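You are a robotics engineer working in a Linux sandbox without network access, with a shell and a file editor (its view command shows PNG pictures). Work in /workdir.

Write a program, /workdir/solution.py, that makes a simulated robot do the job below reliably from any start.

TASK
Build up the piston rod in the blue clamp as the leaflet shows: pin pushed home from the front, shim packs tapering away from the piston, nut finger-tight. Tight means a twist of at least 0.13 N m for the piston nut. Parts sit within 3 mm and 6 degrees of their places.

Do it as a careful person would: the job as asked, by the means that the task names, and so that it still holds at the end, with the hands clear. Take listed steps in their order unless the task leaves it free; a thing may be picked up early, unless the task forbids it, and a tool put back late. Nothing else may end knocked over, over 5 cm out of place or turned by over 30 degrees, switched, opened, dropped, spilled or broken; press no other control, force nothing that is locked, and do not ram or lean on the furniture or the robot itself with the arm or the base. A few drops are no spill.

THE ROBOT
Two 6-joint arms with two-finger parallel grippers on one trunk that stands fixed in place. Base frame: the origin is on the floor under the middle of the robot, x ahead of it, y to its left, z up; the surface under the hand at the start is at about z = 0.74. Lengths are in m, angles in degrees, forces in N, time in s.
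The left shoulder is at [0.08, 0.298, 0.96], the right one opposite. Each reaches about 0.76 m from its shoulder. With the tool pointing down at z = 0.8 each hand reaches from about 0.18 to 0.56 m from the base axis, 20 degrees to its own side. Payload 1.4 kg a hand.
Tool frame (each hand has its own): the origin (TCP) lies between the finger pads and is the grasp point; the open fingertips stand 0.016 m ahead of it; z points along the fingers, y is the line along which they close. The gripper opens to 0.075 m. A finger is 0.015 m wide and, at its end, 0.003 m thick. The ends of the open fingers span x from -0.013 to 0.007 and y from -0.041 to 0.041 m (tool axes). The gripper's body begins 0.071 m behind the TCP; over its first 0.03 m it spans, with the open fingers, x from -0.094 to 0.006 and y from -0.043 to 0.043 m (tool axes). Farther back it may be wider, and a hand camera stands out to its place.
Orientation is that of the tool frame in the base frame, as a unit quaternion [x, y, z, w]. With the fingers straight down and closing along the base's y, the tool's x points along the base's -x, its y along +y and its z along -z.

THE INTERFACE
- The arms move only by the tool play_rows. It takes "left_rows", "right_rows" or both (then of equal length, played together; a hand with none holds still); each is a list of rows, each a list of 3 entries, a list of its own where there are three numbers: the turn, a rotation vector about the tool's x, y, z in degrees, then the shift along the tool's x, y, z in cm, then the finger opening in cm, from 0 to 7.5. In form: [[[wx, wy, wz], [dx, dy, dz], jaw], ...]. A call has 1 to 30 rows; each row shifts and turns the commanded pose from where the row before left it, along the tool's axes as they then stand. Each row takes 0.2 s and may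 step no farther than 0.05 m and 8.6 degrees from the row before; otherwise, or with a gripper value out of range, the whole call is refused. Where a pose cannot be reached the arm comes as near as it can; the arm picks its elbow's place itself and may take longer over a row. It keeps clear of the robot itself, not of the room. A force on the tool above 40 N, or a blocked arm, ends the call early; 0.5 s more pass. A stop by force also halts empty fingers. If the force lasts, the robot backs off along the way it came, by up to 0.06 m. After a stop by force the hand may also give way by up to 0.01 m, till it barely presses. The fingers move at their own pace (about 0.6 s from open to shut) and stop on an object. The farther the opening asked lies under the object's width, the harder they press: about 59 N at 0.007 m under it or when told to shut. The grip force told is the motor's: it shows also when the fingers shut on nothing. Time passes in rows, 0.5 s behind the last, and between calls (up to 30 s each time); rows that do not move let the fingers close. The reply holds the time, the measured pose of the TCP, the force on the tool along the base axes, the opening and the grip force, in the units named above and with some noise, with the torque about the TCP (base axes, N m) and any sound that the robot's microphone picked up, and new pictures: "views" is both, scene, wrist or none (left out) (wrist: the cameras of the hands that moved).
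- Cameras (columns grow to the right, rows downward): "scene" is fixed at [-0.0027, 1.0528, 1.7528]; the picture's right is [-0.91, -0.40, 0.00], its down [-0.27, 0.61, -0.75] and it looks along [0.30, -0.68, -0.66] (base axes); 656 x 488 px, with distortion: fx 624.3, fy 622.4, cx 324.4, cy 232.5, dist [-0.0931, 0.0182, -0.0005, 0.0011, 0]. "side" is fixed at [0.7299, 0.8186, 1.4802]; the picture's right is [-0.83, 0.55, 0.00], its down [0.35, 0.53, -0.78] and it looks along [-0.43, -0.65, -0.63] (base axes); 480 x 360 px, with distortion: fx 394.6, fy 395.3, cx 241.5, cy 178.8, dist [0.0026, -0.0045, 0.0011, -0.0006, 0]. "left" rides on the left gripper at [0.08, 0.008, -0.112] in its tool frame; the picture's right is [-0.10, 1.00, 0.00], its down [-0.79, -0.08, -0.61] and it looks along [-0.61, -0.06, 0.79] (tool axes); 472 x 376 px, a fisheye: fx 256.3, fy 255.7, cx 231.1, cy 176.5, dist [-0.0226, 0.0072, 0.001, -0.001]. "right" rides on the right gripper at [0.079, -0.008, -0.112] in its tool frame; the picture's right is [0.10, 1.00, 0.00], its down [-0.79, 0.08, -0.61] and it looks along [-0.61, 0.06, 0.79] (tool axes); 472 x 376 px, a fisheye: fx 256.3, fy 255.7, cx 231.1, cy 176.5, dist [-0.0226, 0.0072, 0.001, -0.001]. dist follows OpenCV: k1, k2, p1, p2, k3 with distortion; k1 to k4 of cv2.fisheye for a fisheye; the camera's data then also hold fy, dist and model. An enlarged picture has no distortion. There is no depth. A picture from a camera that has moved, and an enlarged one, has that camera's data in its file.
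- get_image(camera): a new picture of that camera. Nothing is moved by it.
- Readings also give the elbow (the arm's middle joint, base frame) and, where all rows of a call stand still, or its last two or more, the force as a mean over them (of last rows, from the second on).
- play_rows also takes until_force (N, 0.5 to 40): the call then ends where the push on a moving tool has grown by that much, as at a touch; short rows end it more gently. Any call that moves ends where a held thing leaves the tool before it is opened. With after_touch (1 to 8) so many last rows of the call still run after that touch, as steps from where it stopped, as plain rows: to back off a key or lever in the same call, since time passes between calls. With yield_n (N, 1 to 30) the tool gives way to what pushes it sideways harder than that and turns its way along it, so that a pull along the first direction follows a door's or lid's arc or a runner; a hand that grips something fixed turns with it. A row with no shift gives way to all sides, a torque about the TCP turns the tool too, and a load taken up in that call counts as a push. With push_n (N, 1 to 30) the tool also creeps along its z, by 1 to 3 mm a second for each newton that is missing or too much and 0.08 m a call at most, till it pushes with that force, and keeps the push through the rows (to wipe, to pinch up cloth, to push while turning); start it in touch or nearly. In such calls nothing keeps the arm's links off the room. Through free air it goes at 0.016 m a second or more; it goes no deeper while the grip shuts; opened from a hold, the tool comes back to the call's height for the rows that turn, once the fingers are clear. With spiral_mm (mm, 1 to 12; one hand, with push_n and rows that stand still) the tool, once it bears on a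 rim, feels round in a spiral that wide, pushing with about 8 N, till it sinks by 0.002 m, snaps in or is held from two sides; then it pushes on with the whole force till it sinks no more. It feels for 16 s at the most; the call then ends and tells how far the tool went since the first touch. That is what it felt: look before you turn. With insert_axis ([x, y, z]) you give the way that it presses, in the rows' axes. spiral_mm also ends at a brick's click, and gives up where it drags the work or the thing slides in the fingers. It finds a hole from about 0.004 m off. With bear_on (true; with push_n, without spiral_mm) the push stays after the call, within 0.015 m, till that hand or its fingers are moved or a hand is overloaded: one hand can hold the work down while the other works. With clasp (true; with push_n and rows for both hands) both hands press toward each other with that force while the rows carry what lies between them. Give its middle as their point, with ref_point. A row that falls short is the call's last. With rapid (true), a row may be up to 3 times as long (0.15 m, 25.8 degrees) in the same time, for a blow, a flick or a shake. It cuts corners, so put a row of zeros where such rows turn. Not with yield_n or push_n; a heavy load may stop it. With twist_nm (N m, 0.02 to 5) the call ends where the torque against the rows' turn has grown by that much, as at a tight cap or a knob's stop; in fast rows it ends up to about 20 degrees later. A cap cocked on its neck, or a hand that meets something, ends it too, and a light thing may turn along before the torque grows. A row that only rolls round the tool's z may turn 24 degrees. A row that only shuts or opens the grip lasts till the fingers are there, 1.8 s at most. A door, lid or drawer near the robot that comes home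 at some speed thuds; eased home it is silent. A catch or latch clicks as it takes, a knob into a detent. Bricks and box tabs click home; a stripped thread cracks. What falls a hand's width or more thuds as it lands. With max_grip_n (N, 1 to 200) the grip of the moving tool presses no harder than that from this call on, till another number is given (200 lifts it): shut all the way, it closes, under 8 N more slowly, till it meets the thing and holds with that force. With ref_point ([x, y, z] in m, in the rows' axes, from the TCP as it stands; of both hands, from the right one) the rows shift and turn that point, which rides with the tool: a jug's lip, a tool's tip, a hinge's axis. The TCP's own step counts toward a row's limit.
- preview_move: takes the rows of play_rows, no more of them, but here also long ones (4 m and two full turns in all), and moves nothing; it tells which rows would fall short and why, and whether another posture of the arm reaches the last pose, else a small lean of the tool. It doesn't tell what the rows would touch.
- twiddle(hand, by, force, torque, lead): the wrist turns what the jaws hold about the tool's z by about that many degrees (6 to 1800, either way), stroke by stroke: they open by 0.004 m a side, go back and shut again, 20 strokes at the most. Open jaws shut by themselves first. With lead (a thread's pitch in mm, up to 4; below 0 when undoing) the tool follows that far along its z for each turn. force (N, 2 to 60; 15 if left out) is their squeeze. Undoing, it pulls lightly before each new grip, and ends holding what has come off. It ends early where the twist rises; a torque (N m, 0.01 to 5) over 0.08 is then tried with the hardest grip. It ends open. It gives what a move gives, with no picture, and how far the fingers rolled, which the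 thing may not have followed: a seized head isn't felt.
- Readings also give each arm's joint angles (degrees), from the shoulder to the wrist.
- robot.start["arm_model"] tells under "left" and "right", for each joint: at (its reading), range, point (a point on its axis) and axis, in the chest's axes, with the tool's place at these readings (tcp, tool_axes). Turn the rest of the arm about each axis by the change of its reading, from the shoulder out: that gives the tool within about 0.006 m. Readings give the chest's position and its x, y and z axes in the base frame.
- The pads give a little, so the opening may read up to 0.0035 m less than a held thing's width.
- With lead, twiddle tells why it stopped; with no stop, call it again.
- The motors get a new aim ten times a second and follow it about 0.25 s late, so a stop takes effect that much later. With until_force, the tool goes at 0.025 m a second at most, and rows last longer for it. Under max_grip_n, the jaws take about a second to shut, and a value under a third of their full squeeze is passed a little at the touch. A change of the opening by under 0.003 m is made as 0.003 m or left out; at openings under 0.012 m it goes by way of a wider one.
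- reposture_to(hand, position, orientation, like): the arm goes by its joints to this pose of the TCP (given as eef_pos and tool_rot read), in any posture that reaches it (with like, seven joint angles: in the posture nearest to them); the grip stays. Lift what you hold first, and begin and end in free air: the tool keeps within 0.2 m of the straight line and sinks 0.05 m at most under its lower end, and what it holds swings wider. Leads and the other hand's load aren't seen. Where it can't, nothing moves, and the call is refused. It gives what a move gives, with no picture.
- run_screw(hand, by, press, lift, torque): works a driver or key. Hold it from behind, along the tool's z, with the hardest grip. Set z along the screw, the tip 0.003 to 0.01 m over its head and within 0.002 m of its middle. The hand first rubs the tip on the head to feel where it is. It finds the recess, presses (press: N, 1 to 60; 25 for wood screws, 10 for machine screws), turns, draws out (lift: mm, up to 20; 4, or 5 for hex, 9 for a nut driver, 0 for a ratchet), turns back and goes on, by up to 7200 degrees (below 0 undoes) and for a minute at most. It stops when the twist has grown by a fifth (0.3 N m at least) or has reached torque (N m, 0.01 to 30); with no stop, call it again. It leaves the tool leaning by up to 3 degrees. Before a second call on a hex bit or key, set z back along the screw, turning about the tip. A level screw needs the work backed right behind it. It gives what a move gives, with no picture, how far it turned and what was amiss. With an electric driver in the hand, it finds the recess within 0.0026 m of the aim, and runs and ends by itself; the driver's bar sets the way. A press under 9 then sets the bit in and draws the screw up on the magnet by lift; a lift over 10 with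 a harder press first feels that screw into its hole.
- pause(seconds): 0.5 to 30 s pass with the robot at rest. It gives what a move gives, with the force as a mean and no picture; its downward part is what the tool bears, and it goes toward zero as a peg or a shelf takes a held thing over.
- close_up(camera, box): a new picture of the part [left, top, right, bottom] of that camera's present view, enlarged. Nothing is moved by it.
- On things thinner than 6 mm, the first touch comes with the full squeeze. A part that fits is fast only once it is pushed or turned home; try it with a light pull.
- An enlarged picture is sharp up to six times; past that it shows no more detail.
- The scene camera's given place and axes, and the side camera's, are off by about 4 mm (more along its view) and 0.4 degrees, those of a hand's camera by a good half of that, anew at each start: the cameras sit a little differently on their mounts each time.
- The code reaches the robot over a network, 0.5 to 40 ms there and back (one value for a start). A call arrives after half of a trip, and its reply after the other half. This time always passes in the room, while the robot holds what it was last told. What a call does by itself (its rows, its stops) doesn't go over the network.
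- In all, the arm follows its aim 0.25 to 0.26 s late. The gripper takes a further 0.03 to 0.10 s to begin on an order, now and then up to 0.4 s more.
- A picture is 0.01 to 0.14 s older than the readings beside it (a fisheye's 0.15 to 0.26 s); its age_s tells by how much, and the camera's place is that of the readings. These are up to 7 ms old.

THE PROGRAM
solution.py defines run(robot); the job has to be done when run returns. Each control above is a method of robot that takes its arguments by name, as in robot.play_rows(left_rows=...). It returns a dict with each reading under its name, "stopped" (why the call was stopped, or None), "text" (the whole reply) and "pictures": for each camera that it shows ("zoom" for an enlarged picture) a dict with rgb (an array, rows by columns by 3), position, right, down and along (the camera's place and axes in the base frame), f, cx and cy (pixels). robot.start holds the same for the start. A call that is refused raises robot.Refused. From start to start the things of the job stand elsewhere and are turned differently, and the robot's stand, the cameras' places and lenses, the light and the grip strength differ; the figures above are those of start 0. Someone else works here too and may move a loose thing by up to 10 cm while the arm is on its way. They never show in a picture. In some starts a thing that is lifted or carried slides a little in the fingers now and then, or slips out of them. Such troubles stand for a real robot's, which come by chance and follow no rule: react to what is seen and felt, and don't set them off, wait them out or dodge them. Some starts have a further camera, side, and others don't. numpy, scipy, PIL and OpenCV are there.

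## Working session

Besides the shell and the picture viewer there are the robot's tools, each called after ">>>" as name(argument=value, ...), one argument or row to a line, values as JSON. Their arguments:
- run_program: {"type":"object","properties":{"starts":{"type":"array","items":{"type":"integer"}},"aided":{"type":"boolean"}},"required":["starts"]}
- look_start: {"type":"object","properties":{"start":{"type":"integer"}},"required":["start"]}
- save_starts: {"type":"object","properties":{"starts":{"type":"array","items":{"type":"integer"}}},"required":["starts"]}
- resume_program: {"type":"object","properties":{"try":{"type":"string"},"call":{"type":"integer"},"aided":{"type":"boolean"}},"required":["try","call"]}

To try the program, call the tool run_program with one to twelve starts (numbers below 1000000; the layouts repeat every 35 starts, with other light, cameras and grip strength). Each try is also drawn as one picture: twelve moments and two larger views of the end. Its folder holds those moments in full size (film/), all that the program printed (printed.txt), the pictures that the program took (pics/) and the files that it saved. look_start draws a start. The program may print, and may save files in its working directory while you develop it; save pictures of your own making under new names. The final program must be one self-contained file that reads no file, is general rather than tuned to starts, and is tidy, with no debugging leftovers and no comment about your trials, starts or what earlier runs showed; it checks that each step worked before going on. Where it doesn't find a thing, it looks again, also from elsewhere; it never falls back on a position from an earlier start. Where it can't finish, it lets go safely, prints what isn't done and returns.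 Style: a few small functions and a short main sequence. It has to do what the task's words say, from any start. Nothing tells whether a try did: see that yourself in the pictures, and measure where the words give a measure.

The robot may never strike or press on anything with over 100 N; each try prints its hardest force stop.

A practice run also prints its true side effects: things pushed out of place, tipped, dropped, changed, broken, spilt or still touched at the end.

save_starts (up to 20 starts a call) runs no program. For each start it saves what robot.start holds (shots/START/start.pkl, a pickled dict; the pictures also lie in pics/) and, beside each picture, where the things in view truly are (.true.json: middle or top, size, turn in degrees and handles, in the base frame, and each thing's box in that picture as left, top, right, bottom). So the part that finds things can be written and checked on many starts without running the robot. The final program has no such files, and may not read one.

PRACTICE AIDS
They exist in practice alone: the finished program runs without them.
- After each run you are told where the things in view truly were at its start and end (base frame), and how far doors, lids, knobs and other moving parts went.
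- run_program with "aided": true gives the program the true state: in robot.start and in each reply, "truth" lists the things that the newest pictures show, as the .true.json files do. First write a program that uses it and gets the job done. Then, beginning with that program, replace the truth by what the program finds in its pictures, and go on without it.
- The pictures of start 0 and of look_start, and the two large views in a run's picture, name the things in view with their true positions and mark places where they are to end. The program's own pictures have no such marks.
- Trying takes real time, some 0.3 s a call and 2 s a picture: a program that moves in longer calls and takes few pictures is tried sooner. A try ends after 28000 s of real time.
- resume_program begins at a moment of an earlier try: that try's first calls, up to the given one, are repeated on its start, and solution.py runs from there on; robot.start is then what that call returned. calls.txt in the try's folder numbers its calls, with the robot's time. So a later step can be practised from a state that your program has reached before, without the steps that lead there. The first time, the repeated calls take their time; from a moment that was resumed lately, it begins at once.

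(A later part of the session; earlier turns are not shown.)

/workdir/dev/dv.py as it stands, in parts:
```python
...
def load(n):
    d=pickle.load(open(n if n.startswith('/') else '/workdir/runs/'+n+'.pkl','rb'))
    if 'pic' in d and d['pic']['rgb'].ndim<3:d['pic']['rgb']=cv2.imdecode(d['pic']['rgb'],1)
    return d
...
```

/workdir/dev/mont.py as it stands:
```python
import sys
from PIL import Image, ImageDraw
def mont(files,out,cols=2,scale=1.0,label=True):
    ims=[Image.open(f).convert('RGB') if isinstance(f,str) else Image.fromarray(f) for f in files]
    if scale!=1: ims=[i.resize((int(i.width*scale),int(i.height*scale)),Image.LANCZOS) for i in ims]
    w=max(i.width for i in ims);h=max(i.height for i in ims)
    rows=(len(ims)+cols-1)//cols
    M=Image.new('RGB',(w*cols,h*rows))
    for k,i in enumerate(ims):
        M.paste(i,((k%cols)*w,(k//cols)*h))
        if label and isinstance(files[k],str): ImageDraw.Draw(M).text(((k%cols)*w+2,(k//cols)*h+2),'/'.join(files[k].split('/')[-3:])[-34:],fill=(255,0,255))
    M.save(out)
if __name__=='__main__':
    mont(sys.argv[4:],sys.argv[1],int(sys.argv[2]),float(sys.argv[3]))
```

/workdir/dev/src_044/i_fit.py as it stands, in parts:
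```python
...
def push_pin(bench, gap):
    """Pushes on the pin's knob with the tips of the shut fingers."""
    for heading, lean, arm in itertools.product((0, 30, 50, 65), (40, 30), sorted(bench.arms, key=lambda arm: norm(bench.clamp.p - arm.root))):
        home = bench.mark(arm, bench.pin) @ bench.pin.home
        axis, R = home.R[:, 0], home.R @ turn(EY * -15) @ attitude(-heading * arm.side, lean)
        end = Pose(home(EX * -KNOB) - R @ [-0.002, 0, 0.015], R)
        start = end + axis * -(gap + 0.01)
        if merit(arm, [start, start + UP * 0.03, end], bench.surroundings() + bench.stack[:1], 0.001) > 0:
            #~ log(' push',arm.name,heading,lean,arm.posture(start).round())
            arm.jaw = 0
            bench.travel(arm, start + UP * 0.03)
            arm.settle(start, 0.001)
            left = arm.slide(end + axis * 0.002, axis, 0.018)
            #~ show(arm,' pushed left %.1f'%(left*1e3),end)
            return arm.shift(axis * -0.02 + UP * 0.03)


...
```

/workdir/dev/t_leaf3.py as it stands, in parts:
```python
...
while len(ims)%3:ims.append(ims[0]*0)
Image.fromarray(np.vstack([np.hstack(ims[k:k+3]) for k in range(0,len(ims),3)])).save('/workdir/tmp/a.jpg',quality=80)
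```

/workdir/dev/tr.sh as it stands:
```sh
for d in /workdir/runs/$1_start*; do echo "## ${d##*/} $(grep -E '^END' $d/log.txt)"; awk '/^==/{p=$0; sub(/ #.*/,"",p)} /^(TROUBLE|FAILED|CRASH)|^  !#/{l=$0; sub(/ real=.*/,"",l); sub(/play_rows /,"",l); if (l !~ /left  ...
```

>>> run_program(
  starts=[142,119,121,111,118,120,125,134,68,69,70,71],
)

```text
start 142: the program ran to its end; ended at 1736 s after 1468 calls; force stops 0; side effects: none; picture: runs/045_start142/film.png
truly, at the start (base frame, m): eyed piston rod middle [0.518, 0.403, 0.852], turned -63.0 degrees; clamp pin middle [0.565, 0.314, 0.772], turned -63.0 degrees; bump washer middle [0.489, -0.062, 0.763], turned -59.0 degrees; bump rubber middle [0.431, 0.615, 0.755], turned -116.0 degrees; end cover middle [0.688, -0.028, 0.746], turned -53.0 degrees; seal head middle [0.695, 0.521, 0.751], turned -83.0 degrees; rod seal middle [0.354, 0.241, 0.744], turned 15.0 degrees; seal keeper middle [0.402, -0.198, 0.763], turned -59.0 degrees; top-out spring middle [0.368, 0.163, 0.755], turned -54.0 degrees; spring collar middle [0.464, 0.514, 0.744], turned 58.0 degrees; stop plate middle [0.5, -0.223, 0.764], turned -59.0 degrees; small shim pack middle [0.526, -0.124, 0.763], turned -59.0 degrees; large shim pack middle [0.438, -0.26, 0.763], turned -59.0 degrees; banded piston middle [0.374, 0.363, 0.747], turned -86.0 degrees; large shim pack middle [0.464, -0.161, 0.763], turned -59.0 degrees; medium shim pack middle [0.365, -0.136, 0.763], turned -59.0 degrees
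truly, at the end (base frame, m): eyed piston rod middle [0.53, 0.13, 0.876], turned -92.0 degrees; clamp pin middle [0.518, 0.13, 0.788], turned -91.0 degrees; bump washer middle [0.53, 0.13, 0.811], turned -42.0 degrees; bump rubber middle [0.53, 0.13, 0.828], turned -114.0 degrees; end cover middle [0.53, 0.13, 0.849], turned -13.0 degrees; seal head middle [0.53, 0.13, 0.866], turned -83.0 degrees; rod seal middle [0.53, 0.13, 0.877], turned 16.0 degrees; seal keeper middle [0.53, 0.13, 0.883], turned -55.0 degrees; top-out spring middle [0.53, 0.13, 0.899], turned -51.0 degrees; spring collar middle [0.53, 0.13, 0.919], turned 13.0 degrees; stop plate middle [0.53, 0.13, 0.936], turned -2.0 degrees; small shim pack middle [0.53, 0.13, 0.939], turned -38.0 degrees; large shim pack middle [0.53, 0.13, 0.941], turned -43.0 degrees; banded piston middle [0.53, 0.13, 0.949], turned -122.0 degrees; large shim pack middle [0.53, 0.13, 0.957], turned -48.0 degrees; medium shim pack middle [0.53, 0.13, 0.959], turned -28.0 degrees

start 119: the program ran to its end; ended at 1193 s after 1124 calls; force stops 0; side effects: none; picture: runs/045_start119/film.png
truly, at the start (base frame, m): eyed piston rod middle [0.597, 0.36, 0.852], turned -87.0 degrees; clamp pin middle [0.604, 0.26, 0.772], turned -87.0 degrees; bump washer middle [0.539, -0.112, 0.763], turned -91.0 degrees; bump rubber middle [0.592, 0.492, 0.755], turned 75.0 degrees; end cover middle [0.392, -0.014, 0.746], turned 107.0 degrees; seal head middle [0.493, 0.304, 0.751], turned -70.0 degrees; rod seal middle [0.614, 0.173, 0.744], turned -71.0 degrees; seal keeper middle [0.393, -0.181, 0.763], turned -91.0 degrees; top-out spring middle [0.747, 0.213, 0.755], turned -134.0 degrees;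 spring collar middle [0.358, 0.428, 0.744], turned 91.0 degrees; stop plate middle [0.463, -0.254, 0.764], turned -91.0 degrees; small shim pack middle [0.537, -0.184, 0.763], turned -91.0 degrees; large shim pack middle [0.391, -0.253, 0.763], turned -91.0 degrees; banded piston middle [0.375, 0.219, 0.747], turned -90.0 degrees; large shim pack middle [0.465, -0.182, 0.763], turned -91.0 degrees; medium shim pack middle [0.395, -0.109, 0.763], turned -91.0 degrees
truly, at the end (base frame, m): eyed piston rod middle [0.53, 0.03, 0.876], turned -92.0 degrees; clamp pin middle [0.518, 0.03, 0.788], turned -91.0 degrees; bump washer middle [0.53, 0.03, 0.811], turned -81.0 degrees; bump rubber middle [0.53, 0.03, 0.828], turned 10.0 degrees; end cover middle [0.53, 0.03, 0.849], turned 120.0 degrees; seal head middle [0.53, 0.03, 0.866], turned -103.0 degrees; rod seal middle [0.53, 0.03, 0.877], turned -89.0 degrees; seal keeper middle [0.53, 0.03, 0.883], turned -67.0 degrees; top-out spring middle [0.53, 0.029, 0.899], turned -166.0 degrees; spring collar middle [0.53, 0.03, 0.919], turned 36.0 degrees; stop plate middle [0.53, 0.03, 0.936], turned -86.0 degrees; small shim pack middle [0.53, 0.03, 0.939], turned -124.0 degrees; large shim pack middle [0.53, 0.03, 0.941], turned -65.0 degrees; banded piston middle [0.53, 0.03, 0.949], turned -106.0 degrees; large shim pack middle [0.53, 0.03, 0.957], turned -63.0 degrees; medium shim pack middle [0.53, 0.03, 0.959], turned -73.0 degrees

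start 121: the program ran to its end; ended at 1277 s after 1227 calls; force stops 0; side effects: none; picture: runs/045_start121/film.png
truly, at the start (base frame, m): eyed piston rod middle [0.544, 0.411, 0.852], turned -107.0 degrees; clamp pin middle [0.516, 0.315, 0.772], turned -107.0 degrees; bump washer middle [0.647, -0.168, 0.763], turned -111.0 degrees; bump rubber middle [0.671, 0.068, 0.755], turned 162.0 degrees; end cover middle [0.404, 0.473, 0.746], turned -151.0 degrees; seal head middle [0.499, 0.566, 0.751], turned -126.0 degrees; rod seal middle [0.423, 0.041, 0.744], turned 39.0 degrees; seal keeper middle [0.486, -0.185, 0.763], turned -111.0 degrees; top-out spring middle [0.317, 0.032, 0.755], turned 32.0 degrees; spring collar middle [0.785, 0.349, 0.744], turned -148.0 degrees; stop plate middle [0.528, -0.277, 0.764], turned -111.0 degrees; small shim pack middle [0.621, -0.235, 0.763], turned -111.0 degrees; large shim pack middle [0.461, -0.252, 0.763], turned -111.0 degrees; banded piston middle [0.394, 0.239, 0.747], turned -66.0 degrees; large shim pack middle [0.554, -0.21, 0.763], turned -111.0 degrees; medium shim pack middle [0.512, -0.117, 0.763], turned -111.0 degrees
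truly, at the end (base frame, m): eyed piston rod middle [0.53, 0.08, 0.876], turned -92.0 degrees; clamp pin middle [0.519, 0.08, 0.788], turned -91.0 degrees; bump washer middle [0.53, 0.08, 0.811], turned -96.0 degrees; bump rubber middle [0.53, 0.08, 0.828], turned -178.0 degrees; end cover middle [0.53, 0.08, 0.849], turned 156.0 degrees; seal head middle [0.53, 0.08, 0.866], turned 176.0 degrees; rod seal middle [0.53, 0.08, 0.877], turned 47.0 degrees; seal keeper middle [0.53, 0.08, 0.883], turned -89.0 degrees; top-out spring middle [0.53, 0.08, 0.899], turned 51.0 degrees; spring collar middle [0.53, 0.08, 0.919], turned -178.0 degrees; stop plate middle [0.53, 0.08, 0.936], turned -88.0 degrees; small shim pack middle [0.53, 0.08, 0.939], turned -122.0 degrees; large shim pack middle [0.53, 0.08, 0.941], turned -81.0 degrees; banded piston middle [0.53, 0.08, 0.949], turned -94.0 degrees; large shim pack middle [0.53, 0.08, 0.957], turned -76.0 degrees; medium shim pack middle [0.53, 0.08, 0.959], turned -97.0 degrees

start 111: the program ran to its end; ended at 1511 s after 1335 calls; force stops 0; side effects: none; picture: runs/045_start111/film.png
truly, at the start (base frame, m): eyed piston rod middle [0.487, 0.321, 0.852], turned -127.0 degrees; clamp pin middle [0.428, 0.24, 0.772], turned -127.0 degrees; bump washer middle [0.47, -0.171, 0.763], turned -92.0 degrees; bump rubber middle [0.319, 0.445, 0.755], turned -44.0 degrees; end cover middle [0.496, -0.017, 0.746], turned -77.0 degrees; seal head middle [0.304, 0.133, 0.751], turned 176.0 degrees; rod seal middle [0.214, -0.105, 0.744], turned -73.0 degrees; seal keeper middle [0.323, -0.238, 0.763], turned -92.0 degrees; top-out spring middle [0.263, 0.055, 0.755], turned -77.0 degrees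; spring collar middle [0.197, 0.297, 0.744], turned 52.0 degrees; stop plate middle [0.393, -0.313, 0.764], turned -92.0 degrees; small shim pack middle [0.467, -0.243, 0.763], turned -92.0 degrees; large shim pack middle [0.321, -0.31, 0.763], turned -92.0 degrees; banded piston middle [0.303, 0.209, 0.747], turned -120.0 degrees; large shim pack middle [0.395, -0.241, 0.763], turned -92.0 degrees; medium shim pack middle [0.326, -0.166, 0.763], turned -92.0 degrees
truly, at the end (base frame, m): eyed piston rod middle [0.38, 0.03, 0.876], turned -92.0 degrees; clamp pin middle [0.368, 0.03, 0.788], turned -90.0 degrees; bump washer middle [0.38, 0.03, 0.811], turned -93.0 degrees; bump rubber middle [0.38, 0.03, 0.828], turned -163.0 degrees; end cover middle [0.38, 0.03, 0.849], turned -66.0 degrees; seal head middle [0.38, 0.03, 0.866], turned -172.0 degrees; rod seal middle [0.38, 0.03, 0.877], turned 45.0 degrees; seal keeper middle [0.38, 0.03, 0.883], turned -69.0 degrees; top-out spring middle [0.379, 0.03, 0.899], turned -114.0 degrees; spring collar middle [0.38, 0.03, 0.919], turned -45.0 degrees; stop plate middle [0.38, 0.03, 0.936], turned -77.0 degrees; small shim pack middle [0.38, 0.03, 0.939], turned -77.0 degrees; large shim pack middle [0.38, 0.03, 0.941], turned -67.0 degrees; banded piston middle [0.38, 0.03, 0.949], turned -145.0 degrees; large shim pack middle [0.38, 0.03, 0.957], turned -67.0 degrees; medium shim pack middle [0.38, 0.03, 0.959], turned -79.0 degrees

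start 118: the program ran to its end; ended at 1391 s after 1272 calls; force stops 0; side effects: none; picture: runs/045_start118/film.png
truly, at the start (base frame, m): eyed piston rod middle [0.427, 0.345, 0.852], turned -57.0 degrees; clamp pin middle [0.483, 0.262, 0.772], turned -57.0 degrees; bump washer middle [0.565, -0.138, 0.763], turned -94.0 degrees; bump rubber middle [0.292, 0.545, 0.755], turned -88.0 degrees; end cover middle [0.593, 0.037, 0.746], turned -118.0 degrees; seal head middle [0.207, 0.402, 0.751], turned -135.0 degrees; rod seal middle [0.237, 0.076, 0.744], turned 172.0 degrees; seal keeper middle [0.416, -0.199, 0.763], turned -94.0 degrees; top-out spring middle [0.344, 0.043, 0.755], turned -40.0 degrees; spring collar middle [0.325, 0.113, 0.744], turned 162.0 degrees; stop plate middle [0.482, -0.276, 0.764], turned -94.0 degrees; small shim pack middle [0.559, -0.21, 0.763], turned -94.0 degrees; large shim pack middle [0.41, -0.271, 0.763], turned -94.0 degrees; banded piston middle [0.301, 0.232, 0.747], turned -95.0 degrees; large shim pack middle [0.488, -0.205, 0.763], turned -94.0 degrees; medium shim pack middle [0.421, -0.127, 0.763], turned -94.0 degrees
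truly, at the end (base frame, m): eyed piston rod middle [0.43, 0.08, 0.876], turned -92.0 degrees; clamp pin middle [0.419, 0.08, 0.788], turned -90.0 degrees; bump washer middle [0.43, 0.08, 0.811], turned -68.0 degrees; bump rubber middle [0.43, 0.08, 0.828], turned -179.0 degrees; end cover middle [0.43, 0.08, 0.849], turned -106.0 degrees; seal head middle [0.43, 0.08, 0.866], turned -156.0 degrees; rod seal middle [0.43, 0.08, 0.877], turned 121.0 degrees; seal keeper middle [0.43, 0.08, 0.883], turned -72.0 degrees; top-out spring middle [0.429, 0.08, 0.899], turned -67.0 degrees; spring collar middle [0.43, 0.08, 0.919], turned 148.0 degrees; stop plate middle [0.43, 0.08, 0.936], turned -73.0 degrees; small shim pack middle [0.43, 0.08, 0.939], turned -72.0 degrees; large shim pack middle [0.43, 0.08, 0.941], turned -56.0 degrees; banded piston middle [0.43, 0.08, 0.949], turned -119.0 degrees; large shim pack middle [0.43, 0.08, 0.957], turned -74.0 degrees; medium shim pack middle [0.43, 0.08, 0.959], turned -80.0 degrees

start 120: the program ran to its end; ended at 1333 s after 1221 calls; force stops 0; side effects: none; picture: runs/045_start120/film.png
truly, at the start (base frame, m): eyed piston rod middle [0.43, 0.397, 0.852], turned -94.0 degrees; clamp pin middle [0.424, 0.297, 0.772], turned -94.0 degrees; bump washer middle [0.341, -0.118, 0.763], turned -52.0 degrees; bump rubber middle [0.258, 0.114, 0.755], turned -40.0 degrees; end cover middle [0.488, 0.049, 0.746], turned 73.0 degrees; seal head middle [0.267, 0.533, 0.751], turned -37.0 degrees; rod seal middle [0.279, 0.05, 0.744], turned -90.0 degrees; seal keeper middle [0.272, -0.263, 0.763], turned -52.0 degrees; top-out spring middle [0.377, 0.21, 0.755], turned -75.0 degrees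; spring collar middle [0.535, 0.251, 0.744], turned -155.0 degrees; stop plate middle [0.373, -0.276, 0.764], turned -52.0 degrees; small shim pack middle [0.385, -0.175, 0.763], turned -52.0 degrees; large shim pack middle [0.316, -0.32, 0.763], turned -52.0 degrees; banded piston middle [0.216, 0.306, 0.747], turned -99.0 degrees; large shim pack middle [0.328, -0.219, 0.763], turned -52.0 degrees; medium shim pack middle [0.227, -0.206, 0.763], turned -52.0 degrees
truly, at the end (base frame, m): eyed piston rod middle [0.38, 0.08, 0.876], turned -92.0 degrees; clamp pin middle [0.369, 0.08, 0.788], turned -90.0 degrees; bump washer middle [0.38, 0.08, 0.811], turned -31.0 degrees; bump rubber middle [0.38, 0.08, 0.828], turned -60.0 degrees; end cover middle [0.38, 0.08, 0.849], turned 60.0 degrees; seal head middle [0.38, 0.08, 0.866], turned -156.0 degrees; rod seal middle [0.38, 0.08, 0.877], turned -109.0 degrees; seal keeper middle [0.38, 0.08, 0.883], turned -8.0 degrees; top-out spring middle [0.379, 0.079, 0.899], turned -57.0 degrees; spring collar middle [0.38, 0.08, 0.919], turned 178.0 degrees; stop plate middle [0.38, 0.08, 0.936], turned -7.0 degrees; small shim pack middle [0.38, 0.08, 0.939], turned -12.0 degrees; large shim pack middle [0.38, 0.08, 0.941], turned -57.0 degrees; banded piston middle [0.38, 0.08, 0.949], turned -149.0 degrees; large shim pack middle [0.38, 0.08, 0.957], turned -16.0 degrees; medium shim pack middle [0.38, 0.08, 0.959], turned -95.0 degrees

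start 125: the program ran to its end; ended at 1420 s after 1219 calls; force stops 0; side effects: none; picture: runs/045_start125/film.png
truly, at the start (base frame, m): eyed piston rod middle [0.496, 0.377, 0.852], turned -86.0 degrees; clamp pin middle [0.504, 0.277, 0.772], turned -86.0 degrees; bump washer middle [0.472, -0.151, 0.763], turned -111.0 degrees; bump rubber middle [0.211, 0.304, 0.755], turned -61.0 degrees; end cover middle [0.258, 0.029, 0.746], turned -124.0 degrees; seal head middle [0.313, 0.406, 0.751], turned -157.0 degrees; rod seal middle [0.196, -0.036, 0.744], turned -142.0 degrees; seal keeper middle [0.312, -0.167, 0.763], turned -111.0 degrees; top-out spring middle [0.437, 0.471, 0.755], turned 80.0 degrees; spring collar middle [0.23, 0.398, 0.744], turned 53.0 degrees; stop plate middle [0.353, -0.26, 0.764], turned -111.0 degrees; small shim pack middle [0.446, -0.219, 0.763], turned -111.0 degrees; large shim pack middle [0.286, -0.234, 0.763], turned -111.0 degrees; banded piston middle [0.36, 0.246, 0.747], turned 127.0 degrees; large shim pack middle [0.379, -0.193, 0.763], turned -111.0 degrees; medium shim pack middle [0.337, -0.1, 0.763], turned -111.0 degrees
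truly, at the end (base frame, m): eyed piston rod middle [0.38, 0.08, 0.876], turned 88.0 degrees; clamp pin middle [0.369, 0.08, 0.788], turned -89.0 degrees; bump washer middle [0.38, 0.08, 0.811], turned -99.0 degrees; bump rubber middle [0.38, 0.08, 0.828], turned -64.0 degrees; end cover middle [0.38, 0.08, 0.849], turned -155.0 degrees; seal head middle [0.38, 0.08, 0.866], turned 113.0 degrees; rod seal middle [0.38, 0.08, 0.877], turned -133.0 degrees; seal keeper middle [0.38, 0.08, 0.883], turned -85.0 degrees; top-out spring middle [0.38, 0.08, 0.899], turned 19.0 degrees; spring collar middle [0.38, 0.08, 0.919], turned -75.0 degrees; stop plate middle [0.38, 0.08, 0.936], turned -95.0 degrees; small shim pack middle [0.38, 0.08, 0.939], turned -76.0 degrees; large shim pack middle [0.38, 0.08, 0.941], turned -80.0 degrees; banded piston middle [0.38, 0.08, 0.949], turned 100.0 degrees; large shim pack middle [0.38, 0.08, 0.957], turned -74.0 degrees; medium shim pack middle [0.38, 0.08, 0.959], turned -95.0 degrees

start 134: the program ran to its end; ended at 1046 s after 1027 calls; force stops 0; side effects: none; picture: runs/045_start134/film.png
truly, at the start (base frame, m): eyed piston rod middle [0.594, 0.456, 0.852], turned -98.0 degrees; clamp pin middle [0.582, 0.357, 0.772], turned -98.0 degrees; bump washer middle [0.555, 0.007, 0.763], turned -83.0 degrees; bump rubber middle [0.441, 0.49, 0.755], turned -92.0 degrees; end cover middle [0.331, 0.561, 0.746], turned -161.0 degrees; seal head middle [0.413, 0.264, 0.751], turned 135.0 degrees; rod seal middle [0.484, 0.302, 0.744], turned 23.0 degrees; seal keeper middle [0.422, -0.083, 0.763], turned -83.0 degrees; top-out spring middle [0.61, 0.204, 0.755], turned 76.0 degrees; spring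 collar middle [0.332, 0.479, 0.744], turned 119.0 degrees; stop plate middle [0.502, -0.145, 0.764], turned -83.0 degrees; small shim pack middle [0.564, -0.064, 0.763], turned -83.0 degrees; large shim pack middle [0.431, -0.154, 0.763], turned -83.0 degrees; banded piston middle [0.344, 0.365, 0.747], turned -97.0 degrees; large shim pack middle [0.493, -0.074, 0.763], turned -83.0 degrees; medium shim pack middle [0.412, -0.012, 0.763], turned -83.0 degrees
truly, at the end (base frame, m): eyed piston rod middle [0.53, 0.13, 0.876], turned -92.0 degrees; clamp pin middle [0.519, 0.13, 0.788], turned -91.0 degrees; bump washer middle [0.53, 0.13, 0.811], turned -84.0 degrees; bump rubber middle [0.53, 0.13, 0.828], turned -136.0 degrees; end cover middle [0.53, 0.13, 0.849], turned 132.0 degrees; seal head middle [0.53, 0.13, 0.866], turned 119.0 degrees; rod seal middle [0.53, 0.13, 0.877], turned 1.0 degrees; seal keeper middle [0.53, 0.13, 0.883], turned -57.0 degrees; top-out spring middle [0.529, 0.13, 0.899], turned 74.0 degrees; spring collar middle [0.53, 0.13, 0.919], turned 51.0 degrees; stop plate middle [0.53, 0.13, 0.936], turned -59.0 degrees; small shim pack middle [0.53, 0.13, 0.939], turned -68.0 degrees; large shim pack middle [0.53, 0.13, 0.941], turned -53.0 degrees; banded piston middle [0.53, 0.13, 0.949], turned -154.0 degrees; large shim pack middle [0.53, 0.13, 0.957], turned -46.0 degrees; medium shim pack middle [0.53, 0.13, 0.959], turned -65.0 degrees

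start 68: the program ran to its end; ended at 1378 s after 1357 calls; force stops 0; side effects: none; picture: runs/045_start68/film.png
truly, at the start (base frame, m): eyed piston rod middle [0.523, 0.347, 0.852], turned -89.0 degrees; clamp pin middle [0.526, 0.247, 0.772], turned -89.0 degrees; bump washer middle [0.589, -0.177, 0.763], turned -89.0 degrees; bump rubber middle [0.594, -0.011, 0.755], turned 156.0 degrees; end cover middle [0.334, -0.049, 0.746], turned 157.0 degrees; seal head middle [0.32, 0.36, 0.751], turned -14.0 degrees; rod seal middle [0.379, 0.305, 0.744], turned 4.0 degrees; seal keeper middle [0.446, -0.251, 0.763], turned -89.0 degrees; top-out spring middle [0.625, -0.106, 0.755], turned 90.0 degrees; spring collar middle [0.488, 0.097, 0.744], turned 123.0 degrees; stop plate middle [0.519, -0.322, 0.764], turned -89.0 degrees; small shim pack middle [0.59, -0.249, 0.763], turned -89.0 degrees; large shim pack middle [0.447, -0.323, 0.763], turned -89.0 degrees; banded piston middle [0.334, 0.108, 0.747], turned 176.0 degrees; large shim pack middle [0.518, -0.25, 0.763], turned -89.0 degrees; medium shim pack middle [0.445, -0.179, 0.763], turned -89.0 degrees
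truly, at the end (base frame, m): eyed piston rod middle [0.48, -0.02, 0.876], turned -92.0 degrees; clamp pin middle [0.467, -0.02, 0.788], turned -89.0 degrees; bump washer middle [0.48, -0.02, 0.811], turned -80.0 degrees; bump rubber middle [0.48, -0.02, 0.828], turned -177.0 degrees; end cover middle [0.48, -0.02, 0.849], turned 170.0 degrees; seal head middle [0.48, -0.02, 0.866], turned -96.0 degrees; rod seal middle [0.48, -0.02, 0.877], turned -36.0 degrees; seal keeper middle [0.48, -0.02, 0.883], turned -66.0 degrees; top-out spring middle [0.48, -0.02, 0.899], turned 94.0 degrees; spring collar middle [0.48, -0.02, 0.919], turned 111.0 degrees; stop plate middle [0.48, -0.02, 0.936], turned -25.0 degrees; large shim pack middle [0.48, -0.02, 0.941], turned -54.0 degrees; banded piston middle [0.48, -0.02, 0.949], turned 150.0 degrees; large shim pack middle [0.48, -0.02, 0.957], turned -86.0 degrees; medium shim pack middle [0.48, -0.02, 0.959], turned -80.0 degrees; small shim pack middle [0.48, -0.02, 0.961], turned -90.0 degrees

start 69: the program ran to its end; ended at 1357 s after 1249 calls; force stops 0; side effects: none; picture: runs/045_start69/film.png
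truly, at the start (base frame, m): eyed piston rod middle [0.561, 0.485, 0.852], turned -105.0 degrees; clamp pin middle [0.536, 0.388, 0.772], turned -105.0 degrees; bump washer middle [0.597, -0.041, 0.763], turned -103.0 degrees; bump rubber middle [0.606, 0.256, 0.755], turned -15.0 degrees; end cover middle [0.374, 0.544, 0.746], turned -122.0 degrees; seal head middle [0.414, 0.417, 0.751], turned 53.0 degrees; rod seal middle [0.379, 0.072, 0.744], turned 35.0 degrees; seal keeper middle [0.44, -0.079, 0.763], turned -103.0 degrees; top-out spring middle [0.328, 0.303, 0.755], turned -56.0 degrees; spring collar middle [0.329, 0.173, 0.744], turned 49.0 degrees; stop plate middle [0.494, -0.165, 0.764], turned -103.0 degrees; small shim pack middle [0.581, -0.112, 0.763], turned -103.0 degrees; large shim pack middle [0.424, -0.149, 0.763], turned -103.0 degrees; banded piston middle [0.34, 0.244, 0.747], turned -96.0 degrees; large shim pack middle [0.511, -0.095, 0.763], turned -103.0 degrees; medium shim pack middle [0.457, -0.009, 0.763], turned -103.0 degrees
truly, at the end (base frame, m): eyed piston rod middle [0.48, 0.13, 0.876], turned -92.0 degrees; clamp pin middle [0.469, 0.13, 0.788], turned -89.0 degrees; bump washer middle [0.48, 0.13, 0.811], turned -96.0 degrees; bump rubber middle [0.48, 0.13, 0.828], turned -31.0 degrees; end cover middle [0.48, 0.13, 0.849], turned 176.0 degrees; seal head middle [0.48, 0.13, 0.866], turned 33.0 degrees; rod seal middle [0.48, 0.13, 0.877], turned 48.0 degrees; seal keeper middle [0.48, 0.13, 0.883], turned -82.0 degrees; top-out spring middle [0.479, 0.13, 0.899], turned 122.0 degrees; spring collar middle [0.48, 0.13, 0.919], turned 91.0 degrees; stop plate middle [0.48, 0.13, 0.936], turned -79.0 degrees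; small shim pack middle [0.48, 0.13, 0.939], turned -106.0 degrees; large shim pack middle [0.48, 0.13, 0.941], turned -65.0 degrees; banded piston middle [0.48, 0.13, 0.949], turned -79.0 degrees; large shim pack middle [0.48, 0.13, 0.957], turned -86.0 degrees; medium shim pack middle [0.48, 0.13, 0.959], turned -90.0 degrees

start 70: the program ran to its end; ended at 1164 s after 1132 calls; force stops 0; side effects: none; picture: runs/045_start70/film.png
truly, at the start (base frame, m): eyed piston rod middle [0.516, 0.453, 0.852], turned -101.0 degrees; clamp pin middle [0.497, 0.355, 0.772], turned -101.0 degrees; bump washer middle [0.486, -0.106, 0.763], turned -54.0 degrees; bump rubber middle [0.287, 0.233, 0.755], turned -47.0 degrees; end cover middle [0.366, 0.159, 0.746], turned 50.0 degrees; seal head middle [0.673, 0.283, 0.751], turned 22.0 degrees; rod seal middle [0.314, 0.071, 0.744], turned -46.0 degrees; seal keeper middle [0.411, -0.249, 0.763], turned -54.0 degrees; top-out spring middle [0.327, 0.471, 0.755], turned 113.0 degrees; spring collar middle [0.311, 0.351, 0.744], turned -98.0 degrees; stop plate middle [0.512, -0.265, 0.764], turned -54.0 degrees; small shim pack middle [0.528, -0.164, 0.763], turned -54.0 degrees; large shim pack middle [0.454, -0.307, 0.763], turned -54.0 degrees; banded piston middle [0.388, 0.3, 0.747], turned 71.0 degrees; large shim pack middle [0.47, -0.206, 0.763], turned -54.0 degrees; medium shim pack middle [0.369, -0.19, 0.763], turned -54.0 degrees
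truly, at the end (base frame, m): eyed piston rod middle [0.48, 0.08, 0.876], turned -92.0 degrees; clamp pin middle [0.469, 0.08, 0.788], turned -89.0 degrees; bump washer middle [0.48, 0.08, 0.811], turned -40.0 degrees; bump rubber middle [0.48, 0.08, 0.828], turned -77.0 degrees; end cover middle [0.48, 0.08, 0.849], turned 46.0 degrees; seal head middle [0.48, 0.08, 0.866], turned -7.0 degrees; rod seal middle [0.48, 0.08, 0.877], turned -62.0 degrees; seal keeper middle [0.48, 0.08, 0.883], turned -33.0 degrees; top-out spring middle [0.48, 0.08, 0.899], turned 40.0 degrees; spring collar middle [0.48, 0.08, 0.919], turned 179.0 degrees; stop plate middle [0.48, 0.08, 0.936], turned -19.0 degrees; small shim pack middle [0.48, 0.08, 0.939], turned -19.0 degrees; large shim pack middle [0.48, 0.08, 0.941], turned -3.0 degrees; banded piston middle [0.48, 0.08, 0.949], turned 42.0 degrees; large shim pack middle [0.48, 0.08, 0.957], turned -29.0 degrees; medium shim pack middle [0.48, 0.08, 0.959], turned -26.0 degrees

start 71: the program ran to its end; ended at 1214 s after 1141 calls; force stops 0; side effects: none; picture: runs/045_start71/film.png
truly, at the start (base frame, m): eyed piston rod middle [0.471, 0.256, 0.852], turned -91.0 degrees; clamp pin middle [0.471, 0.155, 0.772], turned -91.0 degrees; bump washer middle [0.421, -0.219, 0.763], turned -84.0 degrees; bump rubber middle [0.403, 0.407, 0.755], turned -39.0 degrees; end cover middle [0.262, 0.028, 0.746], turned -64.0 degrees; seal head middle [0.234, 0.396, 0.751], turned 117.0 degrees; rod seal middle [0.324, -0.117, 0.744], turned -105.0 degrees; seal keeper middle [0.285, -0.305, 0.763], turned -84.0 degrees; top-out spring middle [0.541, -0.049, 0.755], turned -131.0 degrees; spring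 collar middle [0.329, 0.117, 0.744], turned -11.0 degrees; stop plate middle [0.364, -0.369, 0.764], turned -84.0 degrees; small shim pack middle [0.428, -0.29, 0.763], turned -84.0 degrees; large shim pack middle [0.292, -0.377, 0.763], turned -84.0 degrees; banded piston middle [0.37, 0.209, 0.747], turned -121.0 degrees; large shim pack middle [0.356, -0.298, 0.763], turned -84.0 degrees; medium shim pack middle [0.277, -0.233, 0.763], turned -84.0 degrees
truly, at the end (base frame, m): eyed piston rod middle [0.43, -0.07, 0.876], turned -92.0 degrees; clamp pin middle [0.418, -0.07, 0.788], turned -90.0 degrees; bump washer middle [0.43, -0.07, 0.811], turned -84.0 degrees; bump rubber middle [0.43, -0.07, 0.828], turned -116.0 degrees; end cover middle [0.43, -0.07, 0.849], turned -114.0 degrees; seal head middle [0.43, -0.07, 0.866], turned -11.0 degrees; rod seal middle [0.43, -0.07, 0.877], turned -93.0 degrees; seal keeper middle [0.43, -0.07, 0.883], turned -60.0 degrees; top-out spring middle [0.43, -0.07, 0.899], turned -113.0 degrees; spring collar middle [0.43, -0.07, 0.919], turned -37.0 degrees; stop plate middle [0.43, -0.07, 0.936], turned -32.0 degrees; small shim pack middle [0.43, -0.07, 0.939], turned -37.0 degrees; large shim pack middle [0.43, -0.07, 0.941], turned 4.0 degrees; banded piston middle [0.43, -0.07, 0.949], turned -143.0 degrees; large shim pack middle [0.43, -0.07, 0.957], turned -37.0 degrees; medium shim pack middle [0.43, -0.07, 0.959], turned -57.0 degrees
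```

```bash
cd /workdir; cp -r dev/src dev/src_045; bash dev/tr.sh 045; for d in runs/045_start*; do echo "${d##*/} $(cat $d/printed.txt | tr '\n' ' ' | cut -c1-150) | $(grep -E 'tight h' $d/log.txt | tail -1 | cut -c1-60) | $(grep 'pin gap' $d/log.txt | tail -1 | cut -c1-14) | $(grep -E '^ nut ' $d/log.txt | tail -1 | cut -c1-50)"; done
```

```text
## 045_start111 END #1335 t=1511 real=3406 cpu=215
  == bump rubber 0: TROUBLE it is no longer where it was #340 t=397
  == spring collar 0: TROUBLE it slipped out of the fingers #740 t=826
## 045_start118 END #1272 t=1391 real=3648 cpu=128
  == spring 0: TROUBLE it is no longer where it was #687 t=734
## 045_start119 END #1124 t=1193 real=3212 cpu=101
## 045_start120 END #1221 t=1333 real=3107 cpu=139
  == spring collar 0: TROUBLE it slipped out of the fingers #640 t=665
## 045_start121 END #1227 t=1277 real=3104 cpu=128
## 045_start125 END #1219 t=1419 real=3352 cpu=195
  == rod 0: TROUBLE it slipped out of the fingers #134 t=170
## 045_start134 END #1027 t=1046 real=2810 cpu=96
## 045_start142 END #1468 t=1736 real=3690 cpu=306
  == bump rubber 0: TROUBLE it slipped out of the fingers #279 t=303
  == bump rubber 1: TROUBLE it is no longer where it was #365 t=438
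  == seal head 0: TROUBLE it slipped out of the fingers #664 t=871
## 045_start68 END #1357 t=1377 real=3813 cpu=98
## 045_start69 END #1249 t=1356 real=3436 cpu=170
  == seal head 0: TROUBLE it is no longer where it was #383 t=399
  == spring 0: TROUBLE it slipped out of the fingers #601 t=619
## 045_start70 END #1132 t=1163 real=3081 cpu=94
## 045_start71 END #1141 t=1214 real=3038 cpu=105
045_start111  |   tight h -55.8 lag 2.0 twist 0.41 0.4 [-3.   0.7  0.4] 0.01 | pin gap -1.2 # |  nut [-0.4 -0.8  1.6][ 0.1 -0.4 54.3] 0.85 #1315 t
045_start118  |   tight h -51.2 lag 1.4 twist 0.52 0.5 [-4.3 -0.4  0. ] 0.01 | pin gap -0.3 # |  nut [ 0.9 -0.  -0.8][ 0.  -0.4  5.1] 0.83 #1249 t
045_start119  |   tight h -49.5 lag 1.5 twist 0.52 0.5 [-4.1  1.  -0.5] 0.01 | pin gap 0.1 #1 |  nut [ 1.5 -0.1  0.2][-0.1 -0.4 -0.8] 0.85 #1103 t
045_start120  |   tight h -50.3 lag 0.8 twist 0.44 0.42 [-1.9 -1.8 -2. ] 0.0 | pin gap -1.2 # |  nut [ 0.9 -0.4 -0.5][-0.1 -0.4 -2.4] 0.85 #1199 t
045_start121  |   tight h -53.0 lag 2.0 twist 0.56 0.54 [-2.1 -1.  -0.6] 0.0 | pin gap -0.2 # |  nut [ 0.9 -1.7 -0.3][-0.  -0.6  4.5] 0.91 #1198 t
045_start125  |   tight h -55.6 lag 1.7 twist 0.53 0.51 [-3.6 -0.3 -1.2] 0.0 | pin gap -2.2 # |  nut [ 1.2 -0.2 -0.2][-0.  -0.5  0.1] 0.75 #1196 t
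045_start134  |   tight h -42.1 lag 1.7 twist 0.45 0.45 [ 1.2 -1.1  0.5] 0.0 | pin gap 0.3 #1 |  nut [ 1.1  0.2 -0.4][ 0.1 -0.3 13.2] 0.84 #1005 t
045_start142  |   tight h -43.1 lag 2.2 twist 0.41 0.41 [ 1.3 -2.   0.7] 0.0 | pin gap 1.0 #1 |  nut [ 1.5 -0.9 -0.4][-0.1 -0.4 12.5] 0.79 #1443 t
045_start68  |   tight h 4.9 lag 2.2 twist 0.38 0.37 [-1.  -2.1  0.1] 0.016 | pin gap 0.3 #1 |  nut [ 1.9  0.9 -0.5][ 0.7 -0.5  7.1] 0.87 #1330 t
045_start69  |   tight h -47.5 lag 1.6 twist 0.53 0.51 [-2.9 -1.2 -0.3] 0.0 | pin gap 0.5 #1 |  nut [-0.3 -1.6 -0.5][ 0.1 -0.1 13. ] 0.87 #1219 t
045_start70  |   tight h -54.0 lag 1.9 twist 0.40 0.39 [-1.7  0.1  0. ] 0.0 | pin gap 0.4 #1 |  nut [-0.3 -1.6 -0.3][ 0.1 -0.2  5.1] 0.83 #1104 t
045_start71  |   tight h 3.0 lag 2.1 twist 0.50 0.49 [ 0.1 -1.6 -0.1] 0.015 | pin gap 0.5 #1 |  nut [ 0.5  0.4 -0.3][ 0.7 -0.6  4.6] 0.87 #1116 t
```

```bash
cd /workdir; for d in runs/045_start*; do echo "${d##*/} $(grep -E 'pin gap|pushed left' $d/log.txt | sed -E 's/ #.*//; s/pin gap/g/; s/ pushed left/P/' | tr '\n' ' ') | $(grep -E '^ plan' $d/log.txt | sed -n 2p | cut -c1-24)"; done; ls runs/045_start68/film; cat dev/jm.py
```

```text
045_start111 g 33.1 P 1.1 g -1.8 g -1.2  |  plan left lean 17 17 [ 
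045_start118 g 26.1 P 2.8 g 0.2 g -0.3  |  plan left lean 22 22 [-
045_start119 g -0.5 g 0.1  |  plan left lean 38 38 [ 
045_start120 g 30.5 P 1.6 g -0.3 g -1.2  |  plan left lean 19 19 [ 
045_start121 g 1.3 P 3.3 g -0.3 g -0.2  |  plan left lean 38 38 [ 
045_start125 g 31.6 P 1.0 g -2.1 g -2.2  |  plan left lean -30 60 [
045_start134 g 4.1 P 3.2 g 0.6 g 0.3  |  plan left lean 38 38 [ 
045_start142 g 0.1 g 1.0  |  plan left lean 38 38 [ 
045_start68 g 2.1 P 2.1 g -1.3 g 0.3  |  plan left lean 38 38 [ 
045_start69 g 3.8 P 3.8 g 0.9 g 0.5  |  plan left lean 38 38 [ 
045_start70 g 0.2 g 0.4  |  plan left lean 38 38 [ 
045_start71 g 36.9 P 1.7 g 0.4 g 0.5  |  plan left lean 17 17 [-
00_0s.png
01_37s.png
02_86s.png
03_150s.png
04_232s.png
05_325s.png
06_498s.png
07_684s.png
08_842s.png
09_983s.png
10_1210s.png
11_1378s.png
# python3 jm.py out cols scale run pattern...   (montage of fit overlays, upright)
from dv import *
fs=sorted({f for p in sys.argv[5:] for f in glob.glob(f'/workdir/runs/{sys.argv[4]}*/{p}.pkl')})
ims=[]
for f in fs:
    j=f[:-4]+'.jpg'
    im=np.array(Image.open(j)) if glob.glob(j) else (255*(load(f)['pic']['rgb']/255)**.8).astype(np.uint8)
    im=im[::-1,::-1].copy();im[:34,-210:]=im[:34,-210:][::-1,::-1].copy();cv2.putText(im,f.split('/')[-1][:-4],(4,462),0,.8,(255,0,255),2);ims.append(im)
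mont(ims,'/workdir/tmp/'+sys.argv[1],int(sys.argv[2]),float(sys.argv[3]))
```

```bash
cd /workdir/dev; cat > ends.py <<'E'
from dv import *
ims=[]
for d in sorted(glob.glob(f'/workdir/runs/{sys.argv[1]}_start*')):
    fs=sorted(glob.glob(d+'/*_nut_on.pkl'))
    if not fs:continue
    im=(255*(load(fs[-1])['pic']['rgb']/255)**.8).astype(np.uint8)[::-1,::-1].copy()
    cv2.putText(im,d.split('start')[-1],(4,462),0,1.2,(255,0,255),2);ims.append(im)
mont(ims,'/workdir/tmp/a.jpg',4,.6)
E
python3 ends.py 045
```

```text
(no output)
```

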